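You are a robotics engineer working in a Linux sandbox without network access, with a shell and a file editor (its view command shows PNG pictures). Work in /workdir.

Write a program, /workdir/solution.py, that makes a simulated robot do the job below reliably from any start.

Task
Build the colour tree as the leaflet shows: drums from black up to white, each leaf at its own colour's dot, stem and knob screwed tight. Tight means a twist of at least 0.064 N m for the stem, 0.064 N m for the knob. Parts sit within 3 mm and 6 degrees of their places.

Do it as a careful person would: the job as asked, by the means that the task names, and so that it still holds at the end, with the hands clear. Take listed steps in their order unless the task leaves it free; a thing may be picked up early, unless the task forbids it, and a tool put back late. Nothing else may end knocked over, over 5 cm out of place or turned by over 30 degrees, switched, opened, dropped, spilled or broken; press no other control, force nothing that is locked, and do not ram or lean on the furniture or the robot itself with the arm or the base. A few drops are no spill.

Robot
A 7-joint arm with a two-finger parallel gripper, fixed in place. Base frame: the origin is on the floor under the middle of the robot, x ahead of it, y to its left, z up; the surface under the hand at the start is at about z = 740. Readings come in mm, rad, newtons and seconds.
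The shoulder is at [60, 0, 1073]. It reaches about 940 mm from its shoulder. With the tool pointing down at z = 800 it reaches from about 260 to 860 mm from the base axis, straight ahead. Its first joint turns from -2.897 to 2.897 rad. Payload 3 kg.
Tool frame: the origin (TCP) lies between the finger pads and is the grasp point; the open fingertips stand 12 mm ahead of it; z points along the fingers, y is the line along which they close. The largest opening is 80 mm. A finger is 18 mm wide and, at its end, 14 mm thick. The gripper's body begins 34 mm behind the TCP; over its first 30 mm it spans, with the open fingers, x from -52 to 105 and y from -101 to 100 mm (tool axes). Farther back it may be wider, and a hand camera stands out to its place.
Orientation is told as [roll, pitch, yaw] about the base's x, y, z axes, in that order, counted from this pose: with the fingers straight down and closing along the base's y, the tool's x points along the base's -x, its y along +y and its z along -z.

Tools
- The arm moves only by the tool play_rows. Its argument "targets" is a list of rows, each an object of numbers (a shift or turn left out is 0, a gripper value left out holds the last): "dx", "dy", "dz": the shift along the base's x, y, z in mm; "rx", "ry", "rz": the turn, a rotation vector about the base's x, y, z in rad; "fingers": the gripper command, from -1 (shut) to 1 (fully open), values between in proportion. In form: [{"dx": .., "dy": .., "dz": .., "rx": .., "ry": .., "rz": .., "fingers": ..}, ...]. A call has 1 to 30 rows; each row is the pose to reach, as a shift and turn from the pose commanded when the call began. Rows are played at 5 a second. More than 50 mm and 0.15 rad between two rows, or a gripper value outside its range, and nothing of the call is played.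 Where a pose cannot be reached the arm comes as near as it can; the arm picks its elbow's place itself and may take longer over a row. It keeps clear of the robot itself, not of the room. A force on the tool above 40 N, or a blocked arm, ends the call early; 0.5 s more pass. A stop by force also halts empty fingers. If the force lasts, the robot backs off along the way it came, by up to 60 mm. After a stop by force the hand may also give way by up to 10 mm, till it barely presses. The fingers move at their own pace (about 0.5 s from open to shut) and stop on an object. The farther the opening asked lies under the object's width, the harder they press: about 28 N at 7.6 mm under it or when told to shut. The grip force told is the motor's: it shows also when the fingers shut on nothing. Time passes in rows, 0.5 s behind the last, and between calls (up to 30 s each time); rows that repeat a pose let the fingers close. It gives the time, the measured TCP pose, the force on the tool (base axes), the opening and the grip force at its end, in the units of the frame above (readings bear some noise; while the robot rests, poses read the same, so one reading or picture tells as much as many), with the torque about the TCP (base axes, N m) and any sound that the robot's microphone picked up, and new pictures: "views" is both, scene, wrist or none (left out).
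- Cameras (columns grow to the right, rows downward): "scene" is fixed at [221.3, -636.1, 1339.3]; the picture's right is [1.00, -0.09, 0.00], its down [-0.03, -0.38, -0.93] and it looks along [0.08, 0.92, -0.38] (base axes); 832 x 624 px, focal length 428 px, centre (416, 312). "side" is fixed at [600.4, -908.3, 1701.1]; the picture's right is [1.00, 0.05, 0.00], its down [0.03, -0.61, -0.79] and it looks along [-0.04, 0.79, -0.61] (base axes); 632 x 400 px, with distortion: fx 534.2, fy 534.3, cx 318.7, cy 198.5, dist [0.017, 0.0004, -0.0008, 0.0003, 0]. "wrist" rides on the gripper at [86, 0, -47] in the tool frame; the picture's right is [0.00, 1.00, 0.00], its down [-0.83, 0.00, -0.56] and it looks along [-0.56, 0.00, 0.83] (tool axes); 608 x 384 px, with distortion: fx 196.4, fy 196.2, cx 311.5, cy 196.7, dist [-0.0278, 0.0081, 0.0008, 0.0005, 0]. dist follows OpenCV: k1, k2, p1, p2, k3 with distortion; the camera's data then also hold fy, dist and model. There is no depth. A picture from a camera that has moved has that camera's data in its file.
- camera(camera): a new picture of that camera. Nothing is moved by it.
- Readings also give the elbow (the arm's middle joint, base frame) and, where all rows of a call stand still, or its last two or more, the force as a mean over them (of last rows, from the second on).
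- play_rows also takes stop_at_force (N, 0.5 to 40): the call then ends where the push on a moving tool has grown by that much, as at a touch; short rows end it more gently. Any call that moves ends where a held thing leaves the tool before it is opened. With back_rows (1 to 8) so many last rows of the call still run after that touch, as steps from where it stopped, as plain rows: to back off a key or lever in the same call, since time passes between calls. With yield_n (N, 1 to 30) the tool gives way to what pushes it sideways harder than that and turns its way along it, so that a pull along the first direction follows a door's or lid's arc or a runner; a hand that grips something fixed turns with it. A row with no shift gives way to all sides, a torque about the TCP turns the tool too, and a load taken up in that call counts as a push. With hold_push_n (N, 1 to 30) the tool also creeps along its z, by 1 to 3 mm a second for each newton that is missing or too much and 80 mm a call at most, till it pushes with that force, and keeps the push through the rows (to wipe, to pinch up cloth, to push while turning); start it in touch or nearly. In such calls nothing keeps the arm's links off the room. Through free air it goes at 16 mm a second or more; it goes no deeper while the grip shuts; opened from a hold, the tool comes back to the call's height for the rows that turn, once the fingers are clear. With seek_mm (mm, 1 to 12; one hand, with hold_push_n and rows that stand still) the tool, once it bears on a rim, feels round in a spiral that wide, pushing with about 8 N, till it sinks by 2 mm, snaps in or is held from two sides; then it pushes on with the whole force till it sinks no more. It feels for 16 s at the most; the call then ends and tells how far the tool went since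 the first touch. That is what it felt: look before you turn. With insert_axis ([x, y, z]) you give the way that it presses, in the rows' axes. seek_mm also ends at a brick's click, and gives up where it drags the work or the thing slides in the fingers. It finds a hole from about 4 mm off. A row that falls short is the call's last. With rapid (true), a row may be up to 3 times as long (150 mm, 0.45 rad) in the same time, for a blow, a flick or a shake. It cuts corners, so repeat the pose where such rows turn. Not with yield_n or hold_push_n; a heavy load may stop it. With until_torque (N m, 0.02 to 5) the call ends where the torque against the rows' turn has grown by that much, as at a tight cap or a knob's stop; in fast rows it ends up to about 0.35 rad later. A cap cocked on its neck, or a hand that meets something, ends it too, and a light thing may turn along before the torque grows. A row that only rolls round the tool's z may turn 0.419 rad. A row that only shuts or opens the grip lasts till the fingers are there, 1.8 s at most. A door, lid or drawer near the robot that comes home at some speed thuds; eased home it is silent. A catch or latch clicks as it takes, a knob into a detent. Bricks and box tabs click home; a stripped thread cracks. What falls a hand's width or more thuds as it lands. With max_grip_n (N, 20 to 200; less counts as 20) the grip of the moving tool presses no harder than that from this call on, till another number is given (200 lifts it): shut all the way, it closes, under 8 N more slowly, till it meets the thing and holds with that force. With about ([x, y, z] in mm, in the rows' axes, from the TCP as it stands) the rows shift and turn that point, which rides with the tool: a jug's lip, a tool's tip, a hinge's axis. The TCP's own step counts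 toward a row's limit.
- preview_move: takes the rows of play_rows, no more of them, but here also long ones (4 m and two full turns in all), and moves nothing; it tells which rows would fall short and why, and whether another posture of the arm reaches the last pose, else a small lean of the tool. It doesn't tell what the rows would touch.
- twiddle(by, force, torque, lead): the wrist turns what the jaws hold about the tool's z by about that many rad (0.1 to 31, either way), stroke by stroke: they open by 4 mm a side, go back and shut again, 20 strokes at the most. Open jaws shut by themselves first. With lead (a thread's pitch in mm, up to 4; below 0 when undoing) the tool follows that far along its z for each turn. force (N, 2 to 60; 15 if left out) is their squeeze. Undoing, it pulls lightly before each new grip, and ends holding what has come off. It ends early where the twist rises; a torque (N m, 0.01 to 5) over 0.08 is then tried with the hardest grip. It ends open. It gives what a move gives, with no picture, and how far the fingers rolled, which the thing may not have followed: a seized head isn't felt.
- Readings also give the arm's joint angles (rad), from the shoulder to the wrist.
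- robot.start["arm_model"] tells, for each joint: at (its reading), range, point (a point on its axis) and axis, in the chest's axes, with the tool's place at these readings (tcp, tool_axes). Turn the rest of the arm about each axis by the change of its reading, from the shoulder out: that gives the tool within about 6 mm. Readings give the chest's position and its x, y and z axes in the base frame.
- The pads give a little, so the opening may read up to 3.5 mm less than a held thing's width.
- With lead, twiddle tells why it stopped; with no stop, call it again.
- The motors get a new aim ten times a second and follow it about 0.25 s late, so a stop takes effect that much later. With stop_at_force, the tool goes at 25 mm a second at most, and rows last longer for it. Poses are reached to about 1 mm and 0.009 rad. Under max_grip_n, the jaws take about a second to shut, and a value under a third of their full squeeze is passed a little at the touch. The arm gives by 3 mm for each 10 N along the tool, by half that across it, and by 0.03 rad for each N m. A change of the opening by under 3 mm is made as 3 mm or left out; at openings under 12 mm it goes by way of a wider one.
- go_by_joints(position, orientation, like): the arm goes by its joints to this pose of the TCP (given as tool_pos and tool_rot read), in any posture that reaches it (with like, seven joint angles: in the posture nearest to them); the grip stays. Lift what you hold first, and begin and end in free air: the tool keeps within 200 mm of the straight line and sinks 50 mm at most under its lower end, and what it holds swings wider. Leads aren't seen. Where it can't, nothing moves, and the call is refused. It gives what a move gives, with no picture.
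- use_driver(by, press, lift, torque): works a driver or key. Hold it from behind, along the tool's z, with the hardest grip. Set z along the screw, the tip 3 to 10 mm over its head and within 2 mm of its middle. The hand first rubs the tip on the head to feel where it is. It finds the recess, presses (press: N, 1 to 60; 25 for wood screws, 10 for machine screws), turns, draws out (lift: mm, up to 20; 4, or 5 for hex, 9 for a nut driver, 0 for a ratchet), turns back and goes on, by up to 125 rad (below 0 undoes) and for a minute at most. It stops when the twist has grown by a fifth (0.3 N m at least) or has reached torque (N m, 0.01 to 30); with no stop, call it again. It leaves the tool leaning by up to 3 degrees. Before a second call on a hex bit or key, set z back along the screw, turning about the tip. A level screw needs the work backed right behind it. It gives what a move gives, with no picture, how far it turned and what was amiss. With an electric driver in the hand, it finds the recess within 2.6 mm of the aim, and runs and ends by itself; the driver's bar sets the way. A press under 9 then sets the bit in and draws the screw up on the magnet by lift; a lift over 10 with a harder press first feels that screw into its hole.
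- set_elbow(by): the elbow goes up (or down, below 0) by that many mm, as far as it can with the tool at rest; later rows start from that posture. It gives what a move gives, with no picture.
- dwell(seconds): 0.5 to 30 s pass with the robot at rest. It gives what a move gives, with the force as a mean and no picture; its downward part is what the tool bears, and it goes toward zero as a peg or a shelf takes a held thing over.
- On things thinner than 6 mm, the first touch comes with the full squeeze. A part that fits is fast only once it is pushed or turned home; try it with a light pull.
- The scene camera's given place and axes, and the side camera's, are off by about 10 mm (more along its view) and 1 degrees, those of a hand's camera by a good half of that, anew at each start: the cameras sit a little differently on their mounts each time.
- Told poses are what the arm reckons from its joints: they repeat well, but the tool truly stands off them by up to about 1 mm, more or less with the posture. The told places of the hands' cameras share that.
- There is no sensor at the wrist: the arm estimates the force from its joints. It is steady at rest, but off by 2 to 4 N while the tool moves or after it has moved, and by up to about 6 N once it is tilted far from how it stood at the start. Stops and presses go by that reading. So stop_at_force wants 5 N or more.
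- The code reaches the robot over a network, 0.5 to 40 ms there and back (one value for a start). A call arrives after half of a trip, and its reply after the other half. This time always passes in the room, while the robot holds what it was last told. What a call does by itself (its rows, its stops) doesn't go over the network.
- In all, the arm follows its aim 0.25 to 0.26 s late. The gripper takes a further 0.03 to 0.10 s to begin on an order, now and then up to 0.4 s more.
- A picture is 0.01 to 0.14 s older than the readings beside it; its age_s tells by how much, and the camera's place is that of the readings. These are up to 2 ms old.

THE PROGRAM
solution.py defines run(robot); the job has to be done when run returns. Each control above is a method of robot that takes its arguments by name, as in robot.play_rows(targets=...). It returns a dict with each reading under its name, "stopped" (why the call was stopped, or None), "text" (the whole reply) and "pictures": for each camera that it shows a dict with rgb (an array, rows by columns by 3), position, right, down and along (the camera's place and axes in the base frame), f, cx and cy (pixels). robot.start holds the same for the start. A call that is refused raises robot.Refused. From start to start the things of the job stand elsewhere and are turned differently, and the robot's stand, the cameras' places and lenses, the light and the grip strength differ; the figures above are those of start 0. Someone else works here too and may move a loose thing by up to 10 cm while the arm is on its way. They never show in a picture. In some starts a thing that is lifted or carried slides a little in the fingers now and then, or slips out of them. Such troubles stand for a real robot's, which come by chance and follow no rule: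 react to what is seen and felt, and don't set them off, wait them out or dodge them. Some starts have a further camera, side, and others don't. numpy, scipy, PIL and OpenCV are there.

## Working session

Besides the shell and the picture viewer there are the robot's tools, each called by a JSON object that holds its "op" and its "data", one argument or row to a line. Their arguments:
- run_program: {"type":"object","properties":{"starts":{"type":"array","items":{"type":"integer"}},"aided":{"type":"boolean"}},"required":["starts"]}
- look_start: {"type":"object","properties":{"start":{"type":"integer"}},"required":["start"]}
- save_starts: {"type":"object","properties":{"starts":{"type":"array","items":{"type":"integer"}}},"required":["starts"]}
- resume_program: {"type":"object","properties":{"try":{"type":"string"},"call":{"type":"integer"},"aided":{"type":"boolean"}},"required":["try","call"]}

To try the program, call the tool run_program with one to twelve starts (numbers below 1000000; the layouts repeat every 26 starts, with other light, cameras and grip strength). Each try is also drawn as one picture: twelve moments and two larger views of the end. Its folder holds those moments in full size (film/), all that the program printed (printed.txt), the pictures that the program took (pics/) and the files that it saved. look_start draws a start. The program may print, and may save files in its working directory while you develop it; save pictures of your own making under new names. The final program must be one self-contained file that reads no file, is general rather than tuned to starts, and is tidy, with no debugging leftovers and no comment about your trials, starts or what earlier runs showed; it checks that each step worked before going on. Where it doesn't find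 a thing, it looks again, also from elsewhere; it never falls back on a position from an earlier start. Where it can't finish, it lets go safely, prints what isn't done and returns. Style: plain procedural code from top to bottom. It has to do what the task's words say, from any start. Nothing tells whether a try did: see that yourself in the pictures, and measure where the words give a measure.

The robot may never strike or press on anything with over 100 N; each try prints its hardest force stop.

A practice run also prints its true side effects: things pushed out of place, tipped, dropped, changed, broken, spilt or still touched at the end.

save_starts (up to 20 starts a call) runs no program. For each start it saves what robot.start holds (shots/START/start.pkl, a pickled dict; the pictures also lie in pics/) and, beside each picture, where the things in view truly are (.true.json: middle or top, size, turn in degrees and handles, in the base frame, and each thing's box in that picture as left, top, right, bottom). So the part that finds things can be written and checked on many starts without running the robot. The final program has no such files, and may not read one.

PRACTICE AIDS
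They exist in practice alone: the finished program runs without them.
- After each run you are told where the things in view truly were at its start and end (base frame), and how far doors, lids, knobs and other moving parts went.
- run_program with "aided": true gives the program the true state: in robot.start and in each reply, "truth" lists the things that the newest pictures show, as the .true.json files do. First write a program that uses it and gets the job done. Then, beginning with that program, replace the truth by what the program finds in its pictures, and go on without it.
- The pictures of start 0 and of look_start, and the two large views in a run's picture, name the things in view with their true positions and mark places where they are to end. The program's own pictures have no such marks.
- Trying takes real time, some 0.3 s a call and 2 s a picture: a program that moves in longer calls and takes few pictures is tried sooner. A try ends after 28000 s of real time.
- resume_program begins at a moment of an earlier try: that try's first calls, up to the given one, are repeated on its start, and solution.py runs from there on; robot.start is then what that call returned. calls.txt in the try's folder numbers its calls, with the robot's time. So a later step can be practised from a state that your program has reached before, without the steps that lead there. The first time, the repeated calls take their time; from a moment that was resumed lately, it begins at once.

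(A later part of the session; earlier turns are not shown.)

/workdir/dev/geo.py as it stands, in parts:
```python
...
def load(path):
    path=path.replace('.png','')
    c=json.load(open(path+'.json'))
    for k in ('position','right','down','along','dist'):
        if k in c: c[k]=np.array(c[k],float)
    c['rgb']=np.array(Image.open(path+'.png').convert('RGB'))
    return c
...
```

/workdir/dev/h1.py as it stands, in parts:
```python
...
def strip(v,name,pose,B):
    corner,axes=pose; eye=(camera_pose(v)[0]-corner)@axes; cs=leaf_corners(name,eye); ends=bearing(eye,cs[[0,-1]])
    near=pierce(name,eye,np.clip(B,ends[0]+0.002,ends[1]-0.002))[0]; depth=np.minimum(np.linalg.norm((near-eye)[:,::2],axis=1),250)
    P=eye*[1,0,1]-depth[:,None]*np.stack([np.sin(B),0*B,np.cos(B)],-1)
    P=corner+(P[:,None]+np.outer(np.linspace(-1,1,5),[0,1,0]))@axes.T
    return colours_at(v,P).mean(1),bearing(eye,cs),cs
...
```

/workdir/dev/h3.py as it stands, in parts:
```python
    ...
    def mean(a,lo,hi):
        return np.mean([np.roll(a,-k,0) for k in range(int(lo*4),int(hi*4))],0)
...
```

```bash
cd /workdir && for r in runs/00* runs/01[1-9]* runs/02[0-46-9]* runs/03[0-5]*; do find $r -name '*.pkl' -delete; rm -rf $r/pics $r/film; done; for r in runs/025* runs/036* runs/039*; do find $r -name 'state_*.pkl' ! -name 'state_stem.pkl' ! -name 'state_lime.pkl' ! -name 'state_green.pkl' -delete; done; du -sh runs; df -h /workdir | tail -1; cat dev/mkstate.py; cat src/40_round.py
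```

```text
9.7G	runs
/dev/vda        252G   12G   70G  14% /
import sys,pickle
d=pickle.load(open(sys.argv[1],'rb'))
if len(sys.argv)<3: d.pop('views',None)
open('/workdir/dev/st.py','w').write('STATE=%r\n'%pickle.dumps(d))
# ---------------------------------------------------------------- round parts

def outline(view, foot, rings, ways):
    """Points of the outline of an upright round part, for level directions ways."""
    eye = camera_pose(view)[0]
    radius, height = np.array(rings, float).T
    scale = 1 / np.maximum(eye[2] - foot[2] - height, 1)
    ring = ((((foot - eye) @ ways.T)[:, None] + radius) * scale).argmax(1)
    return foot + ways * radius[ring, None] + UP * height[ring, None]


def edge_strength(view, points, ways, ticks):
    """How sharply the colour changes at each tick along a line through each point, from 0 to 1."""
    lines = colours_at(view, points[:, None] + ticks[:, None] * ways[:, None])
    pixel = np.linalg.norm(points.mean(0) - view.place) / view.focal[0] / (ticks[1] - ticks[0])
    slope = np.linalg.norm(gaussian_filter1d(lines, 0.5 * pixel, axis=1, order=1), axis=2) * pixel
    return slope / (slope + 0.3 * job.table_colour.mean())


def best_shift(strength, ticks, ways, reach):
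    """The level shift that lays an outline on the strongest edges, and their mean strength."""
    shift, rows = np.zeros(3), np.arange(len(ways))
    for half, step in ((reach, 0.8), (0.8, 0.1)):
        shifts = level_grid(shift, half, step).reshape(-1, 3)
        columns = (shifts @ ways.T - ticks[0]) / (ticks[1] - ticks[0])
        score = map_coordinates(strength, [np.broadcast_to(rows, columns.shape), columns], order=1).mean(1)
        shift = shifts[score.argmax()]
    return shift, score.max()


def fit_round(views, foot, kind, reach):
    """Where a round part of that kind stands near foot, and how well its outline stands out."""
    ring = heading(np.arange(40) * np.pi / 20)
    ticks = np.arange(-1.5 * reach - 6, 1.5 * reach + 6, 0.25)
    circles = [foot + radius * ring + height * UP for radius, height in CIRCLES[kind] if radius > reach]
    strength, ways, rim = [], [], []
    for view in views:
        for k, points in enumerate([outline(view, foot, SHAPES[kind], ring)] + circles):
            seen = in_sight(view, points)
            if seen.sum() >= 16:
                strength.append(edge_strength(view, points[seen], ring[seen], ticks))
                ways.append(ring[seen])
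                rim += [k == 0] * seen.sum()
    if not any(rim):
        return foot, 0.0
    strength, ways = np.concatenate(strength), np.concatenate(ways)
    shift = best_shift(strength, ticks, ways, reach)[0]
    rows, columns = np.arange(len(ways)), (ways @ shift - ticks[0]) / 0.25
    on, outside = (map_coordinates(strength, [rows, columns + out], order=1) for out in (0, 20))
    return foot + shift, max((on - outside)[rim].mean(), (on - outside).mean())


def unlike_table(view):
    """For each pixel, from 0 to 1, how little it looks like the bare table."""
    ratio = np.log((blurred(view.rgb, 0.7) + 4) / (job.table_colour + 4))
    light = ratio.mean(2)
    hue = np.linalg.norm(ratio - light[..., None], axis=2)
    return np.clip(np.maximum(hue / 0.3, (-light - 0.5) / 0.6), 0, 1).astype(np.float32)


def covered(views, grid):
    """How surely something lies on the table at each point, going by the steepest views of it."""
    total, weights = 1e-6, 1e-6
    for view in views:
        ray = view.place - grid
        steepness = (ray[..., 2] / np.linalg.norm(ray, axis=-1)) ** 8 * in_sight(view, grid)
        unlike = sample(unlike_table(view), project(view, grid))
        weight = steepness * (1.15 - unlike)
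        total, weights = total + weight * unlike, weights + weight
    return (total / weights).astype(np.float32)


def blobs(views, middle, half):
    """Places where something small stands on the table."""
    grid = level_grid(at_height(middle, TABLE + 14), half, 2.0)
    taken = covered(views, grid)
    stands_out = np.zeros_like(taken)
    for radius in (11, 17, 30):
        around = [shifted(1 - taken, *way[:2] * (radius + 14) / 2) for way in heading(np.arange(16) * np.pi / 8)]
        clear = np.sort(around, 0)[3:9].mean(0)
        stands_out = np.maximum(stands_out, blurred(taken, radius / 4) + clear - 1)
    stands_out = blurred(stands_out, 2)
    peaks = (stands_out == cv2.dilate(stands_out, np.ones((15, 15)))) & (stands_out > 0.2)
    order = np.argsort(-stands_out[peaks])[:24]
    return [(at_height(p, TABLE), strength) for p, strength in zip(grid[peaks][order], stands_out[peaks][order])]


def shade(views, foot, inner, outer, height):
    """The colour of a level ring of a part, as a share of the table's colour beside it."""
    ways = heading(np.arange(24) * np.pi / 12)
    ring = np.concatenate([foot + UP * height + ways * radius for radius in (inner, outer)])
    beside = np.concatenate([foot + ways * radius for radius in (52, 66)])
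    shares = []
    for view in views:
        steep = (view.place[2] - foot[2]) > 0.9 * apart(view.place, foot)
        if steep and in_sight(view, ring).all():
            around = colours_at(view, beside)
            bare = np.argsort(np.linalg.norm(tint(around) - tint(job.table_colour), axis=1))[:24]
            shares.append(np.median(colours_at(view, ring), 0) / (np.percentile(around[bare], 65, axis=0) + 1))
    return np.median(shares, 0) if shares else np.zeros(3)


def colour_fits(kind, share):
    """Whether that shade suits the kind: the crown is of brass, the others are grey or black."""
    blueness = share[2] / (share[0] + 1e-3)
    return {'crown': 0 < blueness < 1.05, 'knob': blueness > 1.2 and share[1] < 0.6,
            'drum': blueness > 1.25, 'holder': blueness > 1.25 and share[1] > 0.6}[kind]


def find_round_parts(views, names):
    """Where the named round parts stand."""
    candidates = []
    for spot, strength in blobs(views, job.base, 700):
        near = [view for view in views if apart(view.place, spot) < 480]
        for kind, rings in SHAPES.items():
            foot, score = fit_round(near, fit_round(near, spot, kind, 10.0)[0], kind, 2.0)
            radius, height = max(rings)
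            share = shade(near, foot, 0.55 * radius, 0.8 * radius, height)
            if score > 0.1 and colour_fits(kind, share) and apart(foot, job.base) > BASE_RADIUS + radius - 3:
                candidates.append((score * (0.5 + strength), kind, foot, share[1]))
    found, taken = {kind: [] for kind in SHAPES}, []
    for score, kind, foot, light in sorted(candidates, key=lambda candidate: -candidate[0]):
        if score > 0.15 and all(apart(foot, other) > 28 for other in taken):
            trace('candidate', kind, score, foot, light)
            found[kind].append((light, foot))
            taken.append(foot)
    return {name: foot for kind in SHAPES
            for name, foot in named(found[kind], [name for name in names if KINDS[name] == kind])}


def named(found, names):
    """Pairs names with places: at first by their order from dark to light, later by the shade and place they had."""
    if not job.lights.keys() >= set(names):
        if len(found) < len(names):
            return []
        lights, feet = zip(*sorted(found[:len(names)], key=lambda part: part[0]))
        job.lights.update(zip(names, lights))
        return zip(names, feet)
    costs = np.zeros((len(names), len(found)))
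    for (row, name), (column, (light, foot)) in product(enumerate(names), enumerate(found)):
        unlike = abs(np.log(light / job.lights[name])) if name in DRUMS else 0.0
        costs[row, column] = 0.02 * column + (apart(job.parts[name], foot) > 8) * (0.5 + 2 * unlike)
    return [(names[row], found[column][1]) for row, column in zip(*linear_sum_assignment(np.minimum(costs, 1.2)))
            if costs[row, column] < 1.2]


def find_leaflet(views):
    """Points on the leaflet, which is the large thing behind the base and slants back from its foot."""
    middle = at_height(job.base, TABLE)
    grid = level_grid(middle, 500, 4.0)
    others = cKDTree([job.base[:2], *(grip_point(slot)[:2] for slot in job.slots.values())])
    solid = (blurred(covered(views, grid), 2) > 0.7) & ((grid - middle) @ heading(azimuth(middle)) > 0)
    solid &= (others.query(grid[..., :2])[0] > 55) & (np.linalg.norm(grid - middle, axis=2) > 125)
    solid = solid.astype(np.uint8)
    for operation, size in ((cv2.MORPH_CLOSE, 5), (cv2.MORPH_OPEN, 7), (cv2.MORPH_CLOSE, 15)):
        solid = cv2.morphologyEx(solid, operation, cv2.getStructuringElement(cv2.MORPH_ELLIPSE, (size, size)))
    _, labels, sizes, _ = cv2.connectedComponentsWithStats(solid)
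    solid *= sizes[labels, cv2.CC_STAT_AREA] > 2000
    height = 3 * 4 * cv2.distanceTransform(solid, cv2.DIST_L2, 5)[::2, ::2]
    return (grid[::2, ::2] + height[..., None] * UP)[(height > 0) & (height < 290)]


def fit_stem_end(view, end):
    """Where the lower end of the held stem is, near end, from the half of its outline that shows."""
    back = np.arctan2(view.tool[1, 0], view.tool[0, 0])
    rim, sides = np.radians(np.arange(-90, 91, 15)), np.radians([-90, 90] * 4)
    ways = heading(back + np.r_[rim, sides, rim[4:9]])
    rings = [(5.5, 12)] * len(rim) + [(5.5, 17 + 5 * (k // 2)) for k in range(8)] + [(3, 0)] * 5
    radius, height = np.array(rings).T
    ticks = np.arange(-22, 22, 0.25)
    strength = edge_strength(view, end + ways * radius[:, None] + UP * height[:, None], ways, ticks)
    shift, score = best_shift(strength, ticks, ways, 10.0)
    return end + shift, score
```

```bash
cd /workdir && cat src/70_rounds.py src/75_strays.py
```

```text
# ---------------------------------------------------------------- handling the round parts

def holding(width):
    return max(width - 4, 1) < job.opening < width + 3.5


def sight_round(name, view, reach):
    """Corrects a round part's place from a close view; tells whether it is there."""
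    foot, score = fit_round([view], job.parts[name], KINDS[name], reach)
    foot, score = fit_round([view], foot, KINDS[name], 2.4)
    trace('sight', name, foot, foot - job.parts[name], score)
    if score > 0.14:
        job.parts[name] = foot
    return score > 0.14


def pick_round(name):
    """Takes a round part off the table; job.held is then its foot in the tool's frame."""
    height, width = GRIPS[KINDS[name]]
    pitches, blocked = [0.0] if name == 'stem' else np.arange(-9, 10) * 0.09, []
    for attempt in range(6):
        if attempt or name not in job.parts:
            recover_round(name)
        if name not in job.parts:
            continue
        attitude = roomiest_attitude(job.parts[name] + height * UP, width + 11, [name], pitches, blocked)[0]
        if not sight_round(name, look_from(at_height(job.parts[name], CLEAR), attitude, clear=CLEAR, opening=80), 9.0):
            continue
        move(job.parts[name] + (height + 36) * UP, attitude, step=30, rest=2, opening=width + 22, picture=True)
        if not sight_round(name, snapshot(), 4.0):
            continue
        grip = job.parts[name] + (height + 4 * abs(attitude[1])) * UP
        move(grip + 26 * UP, attitude, opening=width + 11)
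        if move(grip, attitude, step=5, rest=2, stop_at_force=8):
            blocked.append(attitude)
        else:
            set_fingers(0)
        job.held, job.pitch = (job.parts[name] - job.tcp) @ job.tool * [1, 0, 1], attitude[1]
        trace('held', name, job.held, job.opening)
        if holding(width):
            move(job.tcp + 25 * UP, attitude, step=8)
            move(at_height(job.tcp, HIGH - 40 if name == 'stem' else CLEAR), attitude)
        if holding(width):
            return
        let_go(width + 22)
    raise Stuck(f'the {name} could not be picked up')


def check_base(view):
    """Makes sure of the base's pose, and looks for it anew if it isn't where it was."""
    if update_base(view):
        return True
    score, base = search_base(view, job.base, 150, job.base[2])
    if score > 1.2:
        job.base, base = base, job.base
        if update_base(view):
            return True
        job.base = base
    return False


def over_middle(z, attitude, x=0.0, y=0.0, tilt=0.0):
    """The tool's pose that has the held part's foot at height z, so far off the base's middle."""
    along, across = heading(attitude[0]), heading(attitude[0] + np.pi / 2)
    tool = turned(-tilt * along) @ tool_axes(attitude)
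    return at_height(job.base, z) + x * along + y * across - tool @ job.held, tool


def foot_in_hand():
    return job.tcp + job.tool @ job.held


def sight_held_round(name, view):
    """Measures how far along the finger pads the foot of a round part lies."""
    foot = view.tcp + view.tool @ job.held
    if name == 'stem':
        seen, score = fit_stem_end(view, foot)
    else:
        seen, score = fit_round([view], fit_round([view], foot, KINDS[name], 6.0)[0], KINDS[name], 1.6)
    trace('in hand', name, (seen - view.tcp) @ view.tool, job.held, score)
    back = np.cross(view.tool[:, 1], -UP)
    shift = (seen - foot) @ back
    if KINDS[name] in ('drum', 'crown'):  # with their sides hidden they look a little too far off
        shift += 1.3 - np.clip((shift + 1.3) / 2, -1, 1)
    if score > 0.1:
        job.held = job.held + shift * back @ view.tool


def thread_on(name, rim, through, bottom):
    """Lowers the held part onto the base's axis from above rim, to bottom at most.

    The part first touches rim off its middle, which tells whether it has slid in the fingers.
    It is on once its foot gets below the height through. Where it bears on an edge before that,
    it is tilted and swept across till its low side catches, and then righted.
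    """
    width, way = GRIPS[KINDS[name]][1], 1 if name == 'stem' else -1
    attitude = roomiest_attitude(over_middle(bottom, job.attitude)[0], width + 12, [name, 'stem'], [job.pitch])[0]
    if travel(over_middle(rim + 22, attitude)[0], attitude, max(job.tcp[2], CLEAR + 10)):
        return False
    for x in (0, 0, 1.5, -1.5, 3, -3):
        go(over_middle(rim + 20, attitude), step=10, rest=2, picture=True)
        if not holding(width):
            return False
        view = snapshot()
        check_base(view)
        go(over_middle(rim + 16, attitude, 0, 10), step=10)
        if go(over_middle(rim - 6, attitude, 0, 10), step=4, stop_at_force=6) and holding(width):
            trace('slid', name, foot_in_hand()[2] - rim)
            job.held = job.held + (rim - foot_in_hand()[2]) * UP @ job.tool
        go(over_middle(rim + 4, attitude, 0, 10), step=5)
        sight_held_round(name, view)
        if name == 'stem':
            attitude[1] = -np.arctan2(job.held[0], job.held[2])
        go(over_middle(rim + 4, attitude, x), step=5, rest=1)
        for sweep in range(3):
            go(over_middle(bottom, attitude, x), step=3, stop_at_force=6)
            z = foot_in_hand()[2]
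            trace('felt', name, x, z, job.reply['ft_force'], bool(job.reply['stopped']))
            if z < through or not holding(width):
                return holding(width)
            if sweep < 2:
                play([over_middle(z + up, attitude, x, way * y, tilt) for y, up, tilt in SWEEP])
    return False


def let_go(opening):
    set_fingers(opening)
    move(job.tcp + 20 * UP, step=10)
    move(at_height(job.tcp, max(CLEAR, job.tcp[2])))


def screw_tight(name):
    """Turns the held part till it bears the tightening twist."""
    for _ in range(5):
        note(job.robot.twiddle(by=31, force=20, torque=TWIST, lead=1.0))
        brief('twiddle')
        if 'rose to the torque' in job.reply['text']:
            return True
    raise Stuck(f'the {name} turns without getting tight')


def set_down(name, pitch, height):
    """Sets the held round part on a free spot, which it touches with the fingers at about that height."""
    handy = SHOULDER + 520 * heading(azimuth(job.tcp))
    spot = min(resting_places(name, False)[0], key=lambda spot: apart(spot, handy))
    attitude = roomiest_attitude(spot + height * UP, 50, [name], [pitch])[0]
    travel(spot + (height + 25) * UP, attitude)
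    move(spot + (height - 12) * UP, attitude, step=3, stop_at_force=6)
    job.parts[name] = spot
    let_go(job.opening + 20)


def fit_stem(name):
    pick_round('stem')
    job.held[2] -= 8
    usual = job.held
    if not thread_on('stem', BASE_TOP, BASE_TOP - 5, BASE_TOP - 12):
        return False
    if np.linalg.norm(job.held - usual) > 5:  # it has slid or swung, and is taken anew
        p = at_height(job.base, foot_in_hand()[2] + usual[2])
        set_fingers(22)
        move(p, (job.attitude[0], 0, 0), step=5, rest=1)
    return screw_tight('stem')


def fit_drum(name):
    pick_round(name)
    return thread_on(name, STEM_TIP, STEM_SHOULDER - 8, STEM_TIP - 48)


def fit_crown(name):
    pick_round('crown')
    return thread_on('crown', STEM_TIP, STACK_TOP + 4, STACK_TOP - 3)


def fit_knob(name):
    pick_round('knob')
    if job.pitch:
        set_down('knob', job.pitch, job.held[2])
        pick_round('knob')
    return thread_on('knob', STEM_TIP, STEM_TIP - 2, STEM_SHOULDER) and screw_tight('knob')


# ---------------------------------------------------------------- picking up a fallen round part
# Its pose is the middle of its bulk and its axis.

def round_evidence(view, kind):
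    """For each pixel, from -1 to 1, how well its tint suits a round part of that kind."""
    ratio = np.log((blurred(view.rgb, 0.7) + 4) / (job.table_colour + 4))
    off = np.linalg.norm(ratio[..., 1:] - ratio[..., :1] - TINTS[kind], axis=2)
    return np.clip(2 - off / 0.15, -1, 1).astype(np.float32)


def taken_by_others(name, points):
    """Which points lie over another round part or over the base's axis."""
    others = [(foot, max(SHAPES[KINDS[other]])[0]) for other, foot in job.parts.items()
              if other != name and (other == 'stem' or other not in job.done)]
    others.append((job.base, 19.8 if DRUMS[0] in job.done else 5.5))
    return np.any([np.linalg.norm((points - foot)[..., :2], axis=-1) < radius + 7 for foot, radius in others], 0)


def tinted_places(views, name):
    """Places where a small thing shows in a round part's tint, the likeliest first."""
    grid = level_grid(at_height(job.base, TABLE), 700, 4.0) + np.array([12, 38, 146])[:, None, None, None] * UP
    total, count = 0.0, 0.3
    for view in views:
        seen = in_sight(view, grid) * np.minimum(1, (400 / np.linalg.norm(grid - view.place, axis=-1)) ** 4)
        total, count = total + seen * sample(round_evidence(view, KINDS[name]), project(view, grid)), count + seen
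    radius, volume = BULKS[KINDS[name]][0], []
    for layer in np.where(taken_by_others(name, grid[0]), -0.8, total / count).astype(np.float32):
        around = [shifted(layer, *way[:2] * (radius + 28) / 4) for way in heading(np.arange(16) * np.pi / 8)]
        volume.append(blurred(layer, radius / 8) - np.sort(around, 0)[6:13].mean(0))
    volume = np.array(volume)
    peaks = volume == cv2.dilate(volume.max(0), np.ones((17, 17)))
    trace('tinted', np.sort(volume[peaks])[::-1][:5])
    return grid[peaks][np.argsort(-volume[peaks])[:4]]


def fit_loose_round(views, name, middle):
    """The pose near middle in which a round part best fits the views, and how clearly its outline shows."""
    radius, length = BULKS[KINDS[name]]
    angles = np.radians([0, 0, 0, 0, 25, 50, 77, 103, 130, 155])
    ends = np.r_[-1, -0.4, 0.4, np.ones(7)]
    shape = np.c_[radius * np.cos(angles), radius * np.sin(angles), ends * length / 2]
    shape = np.concatenate([shape, -shape])
    layered = [np.dstack([round_evidence(view, KINDS[name]), np.log(view.rgb + 12)]) for view in views]

    def cost(trials, blur=1.0):
        axis = trials[:, 3:] / np.linalg.norm(trials[:, 3:], axis=1, keepdims=True)
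        bottom = trials[:, 2] - np.abs(axis[:, 2]) * length / 2 - np.hypot(*axis.T[:2]) * radius
        astray = taken_by_others(name, trials[:, :3]) | (np.linalg.norm(trials[:, :3] - middle, axis=1) > 50)
        total = astray + 0.1 * np.maximum(TABLE - 2 - bottom, 0)
        for view, image in zip(views, layered):
            ray = view.place - trials[:, :3]
            facing = axis * np.sign(dot(axis, ray))[:, None]
            side = np.cross(ray, facing)
            side /= np.linalg.norm(side, axis=1, keepdims=True)
            rim = shape @ np.stack([side, np.cross(side, facing), facing], 1)
            inside, outside = (sample(image, project(view, trials[:, None, :3] + rim * (1 + out * blur / radius)))
                               for out in (-2, 2))
            step = np.linalg.norm((inside - outside)[..., 1:], axis=2)
            total = total + ((outside - inside)[..., 0] - 2 * step / (step + 0.25)).mean(1) / len(views) / 4
        return total

    chance, spread = np.random.default_rng(1), np.array([5, 5, 5, 0.25, 0.25, 0.25])
    trials = np.c_[middle + chance.normal(size=(6000, 3)) * 16, Rotation.random(6000, 1).as_matrix()[:, 0]]
    first = evolve(lambda rows: cost(rows, 3.0), trials, spread, 8)
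    fits = np.array([evolve(cost, np.tile([*first[:3], *axis], (30, 1)), 0.7 * spread, 20)
                     for axis in (UP, *heading(np.arange(3) * np.pi / 3))])
    best = fits[cost(fits).argmin()]
    trace('fits', -cost(fits))
    return (best[:3], best[3:] / np.linalg.norm(best[3:]) * np.sign(best[5])), -cost(best[None])[0]


def find_loose_round(name):
    """Looks at the likely places from all round; gives the pose in which the part shows most clearly, or None."""
    best, last = (0.44, None), job.parts[name][None] + 10 * UP
    for middle in [*last[covered(job.views, last) > 0.4], *tinted_places(job.views, name)]:
        pose, clearness = fit_loose_round(look_all_round(middle), name, middle)
        trace('loose', name, pose[0], 'tilt', np.degrees(np.arccos(pose[1][2])), clearness)
        best = max(best, (clearness, pose), key=lambda option: option[0])
        if best[0] > 0.5:
            break
    return best[1]


def stand_up(name, pose, blocked):
    """Takes a round part from wherever it lies, and sets it on the table as nearly upright as the hand can."""
    (middle, axis), (height, width) = pose, GRIPS[KINDS[name]]
    grip = middle + (height - BULKS[KINDS[name]][1] / 2) * axis * (axis[2] > 0.7)
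    attitude, gap = roomiest_attitude(grip, width + 14, [name], np.arange(-9, 10) * 0.09, blocked, axis)
    if gap < -6:
        raise Stuck(f'the {name} lies where the hand cannot get at it')
    blocked.append(attitude)
    travel(grip + 45 * UP, attitude, opening=width + 14)
    move(grip, attitude, step=4, rest=2, stop_at_force=7)
    if job.tcp[2] < grip[2] + 5:
        set_fingers(0)
    trace('gripped', job.tcp - grip, job.opening)
    if not holding(width):
        return let_go(width + 14)
    move(job.tcp + 25 * UP, attitude, step=8)
    pitch = attitude[1] - np.arctan2(axis @ heading(attitude[0]), axis[2])
    pitches = pitch + np.pi * np.array([0, -1, 1] if name in DRUMS else [0])
    pitch = min(pitches, key=lambda option: abs(option - 0.25))
    set_down(name, np.clip(pitch, -0.4, 0.95), height + 6)


def recover_round(name):
    """Finds a round part that is not where it stood, and has it stand on the table."""
    blocked = []
    for _ in range(6):
        take_stock()
        if name == 'stem' or name not in job.parts:
            return
        pose = find_loose_round(name)
        if pose is None:
            raise Stuck(f'the {name} was not found')
        job.parts[name] = at_height(pose[0], TABLE)
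        if pose[1][2] > 0.8 and pose[0][2] < TABLE + BULKS[KINDS[name]][1] / 2 + 8:
            return
        stand_up(name, pose, blocked)
    raise Stuck(f'the {name} could not be stood up')
```

```bash
cd /workdir && python3 - <<'P'
import glob,re,numpy as np
R={};Lf=[]
for f in sorted(glob.glob('runs/039*/log.txt')):
    for l in open(f):
        m=re.match(r'placed ([a-z ]+) (\[([^\]]*)\]|False)',l)
        if m:
            n=m.group(1)
            if m.group(2)=='False': print(f,l.strip()); continue
            s=np.array(m.group(3).split(),float)
            if 'drum' in n or n=='crown': R.setdefault(n,[]).append(s)
            else: s[2]=(s[2]+np.pi)%(2*np.pi)-np.pi; Lf.append((np.hypot(*s[:2]),s[2],f[5:-8],n))
np.set_printoptions(precision=2,suppress=True,linewidth=200)
for n,a in R.items():
    a=np.array(a); print(n); 
    for k in range(3): print('   ',(-24,0,24)[k],a[:,k])
Lf.sort(reverse=True); print([(round(a,1),round(b,3),c,d) for a,b,c,d in Lf[:15]], len(Lf))
P
```

```text
runs/039_start79/log.txt placed green False
runs/039_start80/log.txt placed green False
runs/039_start81/log.txt placed dark blue False
runs/039_start82/log.txt placed green False
runs/039_start83/log.txt placed pink False
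runs/039_start86/log.txt placed green False
black drum
    -24 [0.14 0.07 0.1  0.05 0.11 0.07 0.14 0.07 0.14 0.11 0.14 0.12 0.14 0.1  0.16 0.08 0.14 0.11 0.09 0.15 0.09 0.1  0.11 0.07]
    0 [0.7  0.5  0.55 0.34 0.58 0.4  0.76 0.57 0.64 0.48 0.71 0.55 0.69 0.55 0.58 0.47 0.68 0.4  0.67 0.44 0.52 0.34 0.59 0.44]
    24 [0.06 0.3  0.09 0.16 0.06 0.21 0.07 0.15 0.15 0.26 0.07 0.32 0.07 0.3  0.09 0.26 0.1  0.19 0.09 0.39 0.05 0.32 0.03 0.09]
dark grey drum
    -24 [0.16 0.15 0.14 0.07 0.16 0.06 0.17 0.1  0.14 0.1  0.24 0.14 0.18 0.13 0.17 0.12 0.15 0.1  0.07 0.13 0.12 0.09 0.12 0.14]
    0 [0.33 0.29 0.25 0.3  0.3  0.26 0.38 0.32 0.21 0.3  0.34 0.33 0.26 0.33 0.32 0.27 0.26 0.27 0.28 0.34 0.35 0.25 0.36 0.25]
    24 [0.04 0.24 0.05 0.12 0.03 0.31 0.06 0.09 0.07 0.19 0.04 0.32 0.09 0.29 0.04 0.21 0.09 0.1  0.07 0.27 0.1  0.28 0.08 0.16]
mid grey drum
    -24 [0.18 0.25 0.19 0.18 0.22 0.1  0.16 0.13 0.19 0.16 0.13 0.26 0.23 0.2  0.19 0.16 0.14 0.12 0.2  0.16 0.18 0.11 0.22 0.18]
    0 [0.41 0.71 0.38 0.91 0.36 0.83 0.45 0.9  0.43 0.97 0.42 0.84 0.47 0.95 0.37 0.7  0.47 0.84 0.42 0.84 0.45 0.69 0.32 0.74]
    24 [0.08 0.04 0.06 0.06 0.05 0.1  0.04 0.07 0.06 0.16 0.02 0.07 0.12 0.06 0.07 0.06 0.07 0.06 0.1  0.11 0.06 0.1  0.05 0.08]
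pale grey drum
    -24 [0.17 0.11 0.18 0.12 0.14 0.14 0.11 0.17 0.16 0.14 0.13 0.15 0.11 0.09 0.14 0.11 0.07 0.12 0.14 0.15 0.14 0.2  0.16 0.16]
    0 [0.76 0.36 0.82 0.4  0.7  0.49 0.93 0.51 0.67 0.68 0.6  0.46 0.88 0.51 0.66 0.34 0.67 0.56 0.82 0.53 0.77 0.56 0.89 0.33]
    24 [0.07 0.02 0.12 0.02 0.07 0.04 0.42 0.09 0.06 0.13 0.05 0.13 0.2  0.06 0.11 0.04 0.08 0.08 0.09 0.09 0.16 0.08 0.1  0.02]
white drum
    -24 [0.08 0.12 0.04 0.09 0.05 0.14 0.13 0.04 0.04 0.1  0.05 0.04 0.06 0.07 0.08 0.05 0.04 0.06 0.06 0.08 0.09 0.09 0.07 0.06]
    0 [1.08 0.88 1.15 0.82 0.98 1.24 0.97 1.06 1.04 1.03 0.85 0.91 1.17 0.85 1.28 0.71 0.92 0.94 1.19 0.93 1.4  1.11 1.14 0.93]
    24 [0.17 0.05 0.22 0.03 0.04 0.28 0.24 0.34 0.74 0.1  0.07 0.05 0.28 0.04 0.08 0.1  0.07 0.05 0.2  0.05 0.15 0.22 0.67 0.04]
crown
    -24 [0.03 0.08 0.04 0.06 0.02 0.06 0.03 0.07 0.03 0.13 0.02 0.08 0.04 0.1  0.04 0.13 0.04 0.09 0.02 0.06]
    0 [1.67 0.62 1.5  0.66 1.61 0.59 1.12 1.02 1.48 0.69 0.85 0.9  1.36 0.57 1.86 0.68 1.43 0.56 1.29 0.71]
    24 [0.19 0.06 0.13 0.14 0.17 0.43 0.36 0.05 0.12 0.1  0.25 0.09 0.06 0.08 0.17 0.08 0.08 0.17 0.35 0.3 ]
[(np.float64(8.3), np.float64(0.059), '039_start88', 'purple'), (np.float64(8.2), np.float64(-0.038), '039_start88', 'green'), (np.float64(7.2), np.float64(0.012), '039_start87', 'lime'), (np.float64(7.2), np.float64(0.026), '039_start87', 'green'), (np.float64(7.2), np.float64(0.012), '039_start81', 'green'), (np.float64(7.0), np.float64(0.02), '039_start89', 'pink'), (np.float64(6.9), np.float64(0.038), '039_start88', 'dark blue'), (np.float64(6.9), np.float64(-0.018), '039_start88', 'pink'), (np.float64(6.6), np.float64(0.053), '039_start79', 'dark blue'), (np.float64(6.2), np.float64(-0.021), '039_start87', 'red'), (np.float64(6.0), np.float64(0.029), '039_start84',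 'teal'), (np.float64(5.8), np.float64(0.024), '039_start85', 'light blue'), (np.float64(5.7), np.float64(0.009), '039_start82', 'yellow'), (np.float64(5.6), np.float64(-0.032), '039_start79', 'purple'), (np.float64(5.4), np.float64(-0.015), '039_start83', 'green')] 100
```

```bash
cd /workdir/dev && cat > chk.py <<'P'
import sys,glob,pickle,numpy as np
np.set_printoptions(precision=1,suppress=True,linewidth=220)
for r in sorted(glob.glob(f'/workdir/runs/{sys.argv[1]}*')):
    fs=sorted(glob.glob(r+'/view*.pkl'))[-2:]
    T={}
    for f in fs:
        for t in pickle.load(open(f,'rb'))['truth'] or []: T[t['name']]=t
    d=[t['centre'][:2] for n,t in T.items() if ('drum' in n or 'crown' in n) and t['centre'][2]>770]
    if not d: continue
    c=np.mean(d,0); out=[]
    for n,t in T.items():
        if 'leaf' in n and 'leaflet' not in n:
            a=np.radians(t['yaw']); u=np.array([np.cos(a),np.sin(a)]); v=np.array([-u[1],u[0]]); p=np.array(t['centre'][:2])-c
            out.append((p@u-t['size'][0]/2,p@v,t['centre'][2]-817,t['tilt']))
    print(r[-11:],c,'spread',np.abs(np.array(d)-c).max()); print(np.array(out).T)
P
python3 chk.py 039; grep -A3 "^seat purple" ../runs/039_start88/log.txt | cut -c1-200;  grep -B8 "^placed purple" ../runs/039_start88/log.txt | cut -c1-200
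```

```text
039_start78 [557.5 274.3] spread 0.6666666666666856
[[21.8 22.4 21.1 22.5 21.7 22.6 22.  21.8 22.7 22.7]
 [-3.2 -3.3 -2.7  0.2  0.7  3.2  0.7  0.3 -0.1  0.3]
 [ 0.   0.   0.   0.   0.   0.   0.   0.   0.   0. ]
 [ 3.   3.   3.   0.   0.   3.   0.   0.   0.   0. ]]
039_start79 [589.8 311. ] spread 0.8333333333333712
[[23.3 22.9 22.3 22.5 21.6 22.9 21.9 21.3 22.8 22.6]
 [ 1.6 -0.  -3.7 -0.6  2.7  2.6 -0.4 -3.5  2.8 -0.6]
 [ 0.   0.   0.   0.   0.   0.   0.   0.   0.   0. ]
 [ 2.   0.   3.   0.   3.   3.   0.   3.   3.   0. ]]
039_start80 [484.  277.2] spread 0.8333333333333144
[[22.7 22.  21.5 21.4 21.8 22.5 22.7 22.7 22.3 23.2]
 [-0.5 -0.3 -3.5 -3.5 -0.5 -0.2 -0.2 -0.7 -0.5 -3.6]
 [ 0.   0.   0.   0.   0.   0.   0.   0.   0.   0. ]
 [ 0.   0.   3.   3.   0.   0.   0.   0.   0.   3. ]]
039_start81 [520.  311.5] spread 0.5
[[23.  22.3 22.3 23.1 22.6 23.1 22.7 22.  23.1 22.6]
 [-0.2 -0.6  2.9 -0.8 -3.5 -3.3  2.5 -2.5 -0.8 -3.5]
 [ 0.   0.   0.   0.   0.   0.   0.   0.   0.   0. ]
 [ 0.   0.   3.   0.   3.   3.   3.   2.   0.   3. ]]
039_start82 [521.  239.8] spread 0.8333333333333428
[[22.4 23.2 22.8 23.1 22.5 22.7 23.3 22.9 22.9 22.6]
 [ 0.2 -1.9  3.8 -2.3 -0.1  0.5  0.2 -0.8  0.5  0.5]
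 [ 0.   0.   0.   0.   0.   0.   0.   0.   0.   0. ]
 [ 0.   2.   3.   2.   0.   0.   0.   0.   0.   0. ]]
039_start83 [555.3 344.5] spread 0.6666666666666288
[[22.4 21.7 22.2 22.3 22.5 22.7 22.2 22.5 22.9 22.2]
 [ 0.8  0.7  0.3 -2.3  3.4  0.6  3.5  3.2  0.2 -2.7]
 [ 0.   0.   0.   0.   0.   0.   0.   0.   0.   0. ]
 [ 0.   0.   0.   3.   3.   0.   3.   3.   0.   3. ]]
039_start84 [554.  350.4] spread 0.6000000000000227
[[ -91.6  -74.5  -93.1  573.9   22.9   22.3   22.5   21.7  -88.   -74.3]
 [ 206.9 -274.7  283.3 -194.7   -0.    -1.8   -0.2   -0.1  170.1 -236.3]
 [  -4.    -4.    -4.  -712.     0.     0.     0.     0.    -4.    -4. ]
 [   0.     0.     0.   141.     0.     1.     0.     0.     1.     0. ]]
039_start85 [588.2 381. ] spread 0.7999999999999545
[[ -85.1  -74.6  -84.1  -74.1  -74.6   22.5   22.6  -84.7  -85.9  -74.6]
 [ 248.3 -334.9  324.1 -220.8 -372.6    0.     2.   362.3  210.  -297.1]
 [  -4.    -4.    -4.    -4.    -4.     0.     0.    -4.    -4.    -4. ]
 [   0.     0.     0.     0.     0.     0.     1.     0.     0.     0. ]]
039_start86 [659.8 312. ] spread 0.8333333333333712
[[22.6 22.  22.6 23.  22.1 22.8 22.8 22.9 22.7 23.1]
 [-0.2 -3.2 -0.4 -0.4  3.6  0.2 -0.5  0.2 -0.6  0.3]
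 [ 0.   0.   0.   0.   0.   0.   0.   0.   0.   0. ]
 [ 0.   3.   0.   0.   3.   0.   0.   0.   0.   0. ]]
039_start87 [628. 346.] spread 0.0
[[22.6 22.3 21.9 22.8 22.1 22.6 22.3 22.8 22.8 22.3]
 [-2.8  0.1  3.1  4.1 -1.1  0.   0.1  0.4 -0.4 -0.1]
 [ 0.   0.   0.   0.   0.   0.   0.   0.   0.   0. ]
 [ 3.   0.   3.   3.   2.   0.   0.   0.   0.   0. ]]
039_start88 [487.7 273.7] spread 0.6666666666666856
[[22.8 22.1 22.2 22.9 22.9 22.3 22.8 23.  23.2 22.5]
 [ 0.4  0.6  3.3  3.4  3.3  0.3  0.  -3.4 -2.8 -2.4]
 [ 0.   0.   0.   0.   0.   0.   0.   0.   0.   0. ]
 [ 0.   0.   3.   3.   3.   0.   0.   3.   3.   3. ]]
039_start89 [522.5 308.2] spread 0.8333333333333144
[[22.3 22.1 22.3 22.4 21.8 22.1 22.7 22.9 22.7 23.2]
 [ 0.2 -2.3  0.1  0.4  0.9  1.2 -2.2 -0.2 -0.2 -3. ]
 [ 0.   0.   0.   0.   0.   0.   0.   0.   0.   0. ]
 [ 0.   3.   0.   0.   0.   0.   3.   0.   0.   3. ]]
seat purple 13.69 [0.2, -1.7, 2.0] [0.002 0.   ]
play [434.8 302.1 887.4] [-0.478  0.002  0.002] err [-0.3  0.5 -0.2] F [1.6, -2.1, -1.4] 13.7  t 674.1 q3 0.283
play [434.6 301.9 954.4] [-0.478  0.002  0.   ] err [-0.2 -0.2 -0.6] F [1.3, -1.4, -1.6] 13.7  t 675.1 q3 0.295
play [434.7 302.1 954.8] [-0.487  0.002  0.   ] err [ 0.044  0.141 -0.2  ] F [1.1, -1.2, -0.8] 13.7  t 675.8 q3 0.295
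true purple [431.0, 307.0, 817.0] [ 31.7   2.5 169.1] tilt 3 yaw 152.0 [750.0, 883.0]
leaf purple [471.273 291.353   2.701] [3.874 6.625 0.044] 0.366 purple
play [434.4 301.5 954.9] [-0.487 -0.004  0.002] err [-0.5 -0.4 -0.1] F [1.8, -0.8, -0.5] 29.6  t 677.7 q3 0.298
play [438.2 307.2 955.3] [-0.441 -0.003  0.002] err [0.397 0.076 0.3  ] F [2.5, -2.5, -2.1] 29.6  t 678.5 q3 0.3
play [437.8 307.6 918.6] [-0.443 -0.002 -0.002] err [-0.003  0.476 -0.4  ] F [0.7, -0.3, -1.2] 29.6  t 679.6 q3 0.298
view 65
true purple [431.0, 307.0, 817.0] [ 31.6  -3.3 168.1] tilt 3 yaw 152.0 [750.0, 883.0]
leaf purple [470.998 292.193   2.716] [-0.275  0.84   0.015] 0.392 purple
placed purple [3.599 7.465 0.059]
```

```bash
cd /workdir/dev && cat > lean.py <<'P'
import sys,glob,pickle,numpy as np,re
names=['light blue','teal','green','dark blue','lime','purple','yellow','pink','red','orange']
for r in sorted(glob.glob(f'/workdir/runs/{sys.argv[1]}*')):
    now={};cur=''
    for l in open(r+'/log.txt'):
        if l.startswith('====='): cur=l[6:].rsplit(' ',1)[0]
        if l.startswith('view '): now[int(l.split()[1])]=cur
    S={n:[] for n in names}
    for f in sorted(glob.glob(r+'/view*.pkl')):
        k=int(f[-7:-4])
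        for t in pickle.load(open(f,'rb'))['truth'] or []:
            n=t['name'].replace(' colour leaf','')
            if n in S and t['centre'][2]==817 and (not S[n] or S[n][-1][0]!=t['tilt']): S[n].append((t['tilt'],'' if now[k]==n else now[k][:6]))
    print(r[-11:],' | '.join(n[:4]+' '+','.join(f'{a}{b and "@"+b}' for a,b in s) for n,s in S.items()))
P
python3 lean.py 039
```

```text
039_start78 ligh 0 | teal 2,3@green | gree 0 | dark 0 | lime 0 | purp 0 | yell 1,2@pink,3@knob | pink 0 | red 1,2@orange,3@knob | oran 2,3@knob
039_start79 ligh 0 | teal 1,2@green,3@red | gree 2,3@purple | dark 2,3@purple | lime 0 | purp 2,3@yellow | yell 2,3@knob | pink 1,0@knob | red 1,2@knob | oran 0
039_start80 ligh 0 | teal 0 | gree 1,0@purple | dark 0 | lime 1,2@red,3@knob | purp 0 | yell 1,2@orange,3@knob | pink 2,3@knob | red 0 | oran 1,0@knob
039_start81 ligh 2,3@purple | teal 1,2@yellow,3@knob | gree 1,2@purple,3@knob | dark 2 | lime 0 | purp 0 | yell 2,3@red | pink 1,2@red,3@knob | red 0 | oran 0
039_start82 ligh 0 | teal 0 | gree 0 | dark 0 | lime 1,2@crown | purp 0 | yell 3 | pink 0 | red 0 | oran 1,2@knob
039_start83 ligh 2,3@dark b | teal 0 | gree 1,2@lime,3@knob | dark 2,3@crown | lime 1,2@pink,3@knob | purp 0 | yell 0 | pink 3 | red 0 | oran 0
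039_start84 ligh 0 | teal 1 | gree 0 | dark 0 | lime  | purp  | yell  | pink  | red  | oran 
039_start85 ligh 2,1@teal | teal 0 | gree  | dark  | lime  | purp  | yell  | pink  | red  | oran 
039_start86 ligh 0 | teal 0 | gree 2,3@yellow | dark 0 | lime 0 | purp 0 | yell 0 | pink 1,0@knob | red 0 | oran 1,3@knob
039_start87 ligh 1,0@green | teal 0 | gree 2 | dark 0 | lime 2,3@yellow | purp 0 | yell 1,3@knob | pink 0 | red 2,3@orange | oran 0
039_start88 ligh 0 | teal 0 | gree 3 | dark 3 | lime 2,3@pink | purp 3 | yell 1,2@pink,3@knob | pink 2,3@knob | red 0 | oran 1,0@knob
039_start89 ligh 2,3@dark b | teal 0 | gree 0 | dark 0 | lime 0 | purp 0 | yell 0 | pink 3 | red 0 | oran 1,3@knob
```

View /workdir/start0/pics/000_side.png

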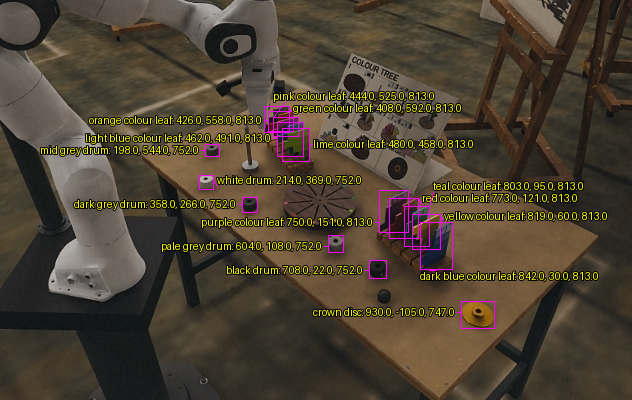

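```bash
cd /workdir && grep -h "^twiddle" runs/039_start80/log.txt | cut -c1-520; python3 - <<'P'
import glob,re
for f in sorted(glob.glob('/workdir/runs/0[23]*/log.txt')):
    now='';T={}
    for l in open(f):
        if l.startswith('====='): now=l.split()[1]
        if l.startswith('twiddle'):
            m=re.search(r'rolled[^0-9-]*(-?[0-9.]+)',l); z=re.search(r'tool_pos: \[[^,]*,[^,]*, ([0-9.]+)',l)
            T.setdefault(now,[]).append((m and m.group(1),z and z.group(1)))
    if 'knob' in T: print(f[14:-8],T)
P
```

```text
twiddle | time_s: 187.4; tool_pos: [483.5, 277.6, 881.9]; ft_force: [1.7, -1.8, -0.3]; mean force: [2.16, -1.27, 0.08]; wrist_torque: [0.16, 0.05, 0.04]; opening: 19.5; grip_force: 0.1; fingers rolled: 18.5; strokes: 7
twiddle | time_s: 228.8; tool_pos: [484.6, 277.4, 881.8]; ft_force: [2.9, -0.2, -0.9]; mean force: [2.86, -0.06, -0.97]; wrist_torque: [0.05, 0.29, -0.01]; opening: 19.5; grip_force: 0.0; fingers rolled: 6.475; strokes: 5; stopped: the twist at the wrist rose to the torque asked for
twiddle | time_s: 1003.0; tool_pos: [484.4, 277.4, 918.1]; ft_force: [1.7, 1.7, -0.2]; mean force: [1.68, 1.75, -0.24]; wrist_torque: [-0.16, 0.2, 0.0]; opening: 45.2; grip_force: 0.0; fingers rolled: 17.802; strokes: 7
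twiddle | time_s: 1064.7; tool_pos: [485.0, 276.7, 914.3]; ft_force: [2.6, 1.6, -1.2]; mean force: [2.49, 1.45, -1.19]; wrist_torque: [-0.15, 0.34, -0.09]; opening: 45.2; grip_force: 0.0; fingers rolled: 15.708; strokes: 6
twiddle | time_s: 1099.0; tool_pos: [484.0, 277.3, 913.4]; ft_force: [3.8, 0.6, -2.3]; mean force: [3.82, 0.52, -2.36]; wrist_torque: [-0.02, 0.44, -0.18]; opening: 45.2; grip_force: 0.1; fingers rolled: 4.102; strokes: 4; stopped: the twist at the wrist rose to the torque asked for
022_start11 {'stem': [('18.675', '892.0'), ('6.196', '891.2')], 'knob': [('17.977', '918.7'), ('15.708', '916.4'), ('3.665', '916.3')]}
022_start12 {'stem': [('18.675', '888.8'), ('6.37', '888.3')], 'knob': [('17.977', '918.3'), ('15.708', '916.5'), ('3.648', '915.9')]}
022_start8 {'stem': [('21.468', '889.0'), ('3.648', '888.7')], 'knob': [('18.326', '920.2'), ('15.708', '918.4'), ('3.648', '917.6')]}
023_start13 {'stem': [('18.675', '889.7'), ('6.196', '888.5')], 'knob': [('17.977', '919.8'), ('15.708', '916.7'), ('3.648', '916.2')]}
023_start16 {'stem': [('18.675', '888.5'), ('6.353', '887.0')], 'knob': [('17.977', '920.0'), ('15.708', '916.8'), ('3.648', '915.9')]}
023_start18 {'stem': [('18.5', '891.2'), ('6.353', '890.4')], 'knob': [('18.5', '918.8'), ('15.708', '915.5'), ('3.211', '914.5')]}
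023_start20 {'stem': [('18.5', '889.1'), ('6.475', '888.3')], 'knob': [('18.5', '919.5'), ('15.708', '916.7'), ('3.229', '916.1')]}
023_start22 {'stem': [('18.675', '888.4'), ('5.445', '888.0')], 'knob': [('17.977', '919.4'), ('18.85', '916.1'), ('0.559', '915.9')]}
023_start23 {'stem': [('18.5', '889.1'), ('6.353', '888.5')], 'knob': [('17.977', '918.2'), ('15.708', '915.4'), ('3.665', '914.7')]}
023_start6 {'stem': [('18.5', '889.1'), ('6.353', '888.3')], 'knob': [('18.5', '918.8'), ('15.708', '915.9'), ('3.211', '915.3')]}
024_start0 {'stem': [('18.5', '889.5'), ('6.545', '888.6')], 'knob': [('18.5', '921.1'), ('15.708', '918.0'), ('3.211', '917.6')]}
024_start1 {'stem': [('21.642', '887.9'), ('3.875', '887.7')], 'knob': [('18.5', '919.2'), ('15.708', '916.2'), ('3.229', '916.0')]}
024_start14 {'stem': [('18.675', '889.8'), ('6.353', '889.3')], 'knob': [('17.977', '918.5'), ('15.708', '915.1'), ('3.665', '915.2')]}
024_start2 {'stem': [('18.675', '888.2'), ('6.353', '887.4')], 'knob': [('17.977', '918.0'), ('15.708', '914.8'), ('3.648', '913.8')]}
024_start21 {'stem': [('18.5', '890.3'), ('6.353', '889.8')], 'knob': [('18.5', '918.6'), ('15.708', '915.0'), ('3.211', '914.2')]}
024_start24 {'stem': [('21.642', '889.0'), ('3.229', '889.0')], 'knob': [('18.5', '919.7'), ('18.85', '916.3'), ('0.035', '916.4')]}
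024_start25 {'stem': [('18.675', '889.6'), ('5.655', '888.4')], 'knob': [('17.977', '918.8'), ('15.708', '916.0'), ('3.752', '915.2')]}
024_start29 {'stem': [('18.5', '889.6'), ('6.353', '889.6')], 'knob': [('17.977', '922.6'), ('15.708', '919.4'), ('3.648', '919.2')]}
024_start7 {'stem': [('21.642', '889.2'), ('3.211', '889.0')], 'knob': [('18.5', '920.1'), ('15.708', '917.2'), ('3.211', '916.7')]}
025_start17 {'stem': [('18.675', '891.0'), ('6.196', '889.7')], 'knob': [('21.118', '918.8'), ('15.708', '915.4'), ('0.541', '915.5')]}
025_start29 {'stem': [('18.5', '889.5'), ('6.37', '889.1')], 'knob': [('17.977', '919.2'), ('15.708', '917.2'), ('3.665', '916.2')]}
025_start30 {'stem': [('18.675', '889.3'), ('6.353', '888.5')], 'knob': [('17.977', '917.9'), ('15.708', '914.8'), ('3.648', '914.5')]}
025_start57 {'stem': [('18.5', '888.7'), ('6.353', '887.3')], 'knob': [('18.5', '918.5'), ('15.708', '915.6'), ('3.211', '914.9')]}
025_start62 {'stem': [('18.675', '890.2'), ('5.655', '888.8')], 'knob': [('17.977', '919.4'), ('15.708', '915.5'), ('3.648', '914.3')]}
025_start63 {'stem': [('18.675', '889.1'), ('6.178', '888.0')], 'knob': [('17.977', '919.0'), ('15.708', '915.6'), ('3.665', '915.5')]}
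025_start66 {'stem': [('17.977', '888.3'), ('6.789', '888.0')], 'knob': [('17.977', '918.0'), ('15.708', '915.1'), ('3.665', '914.1')]}
025_start68 {'stem': [('18.675', '889.7'), ('6.37', '888.6')], 'knob': [('17.977', '919.2'), ('15.708', '916.1'), ('3.648', '916.0')]}
025_start75 {'stem': [('21.642', '888.8'), ('3.211', '888.9')], 'knob': [('18.5', '919.6'), ('15.708', '917.8'), ('3.211', '917.9')]}
039_start78 {'stem': [('18.5', '882.3'), ('6.37', '880.8')], 'knob': [('17.802', '917.3'), ('15.708', '915.4'), ('3.665', '914.5')]}
039_start79 {'stem': [('18.326', '883.1'), ('6.789', '882.3')], 'knob': [('18.326', '920.3'), ('15.359', '917.4'), ('3.665', '916.8')]}
039_start80 {'stem': [('18.5', '881.9'), ('6.475', '881.8')], 'knob': [('17.802', '918.1'), ('15.708', '914.3'), ('4.102', '913.4')]}
039_start81 {'stem': [('18.5', '881.2'), ('6.353', '879.8')], 'knob': [('17.802', '920.1'), ('15.708', '917.3'), ('4.102', '917.1')]}
039_start82 {'stem': [('17.977', '882.9'), ('7.034', '882.6')], 'knob': [('17.802', '919.4'), ('15.708', '916.7'), ('4.102', '916.0')]}
039_start83 {'stem': [('18.5', '882.5'), ('6.178', '881.0')], 'knob': [('17.977', '917.5'), ('16.057', '914.1'), ('3.316', '913.5')]}
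039_start86 {'stem': [('18.326', '882.5'), ('6.37', '882.2')], 'knob': [('18.326', '919.6'), ('15.708', '918.0'), ('3.211', '917.1')]}
039_start87 {'stem': [('21.468', '879.7'), ('3.648', '878.9')], 'knob': [('18.326', '916.9'), ('15.708', '912.9'), ('3.84', '912.0')]}
039_start88 {'stem': [('18.5', '882.6'), ('5.69', '882.3')], 'knob': [('17.802', '919.0'), ('15.708', '915.5'), ('4.102', '915.2')]}
039_start89 {'stem': [('18.5', '882.6'), ('6.353', '882.5')], 'knob': [('17.802', '919.1'), ('15.708', '917.0'), ('3.648', '916.9')]}
```

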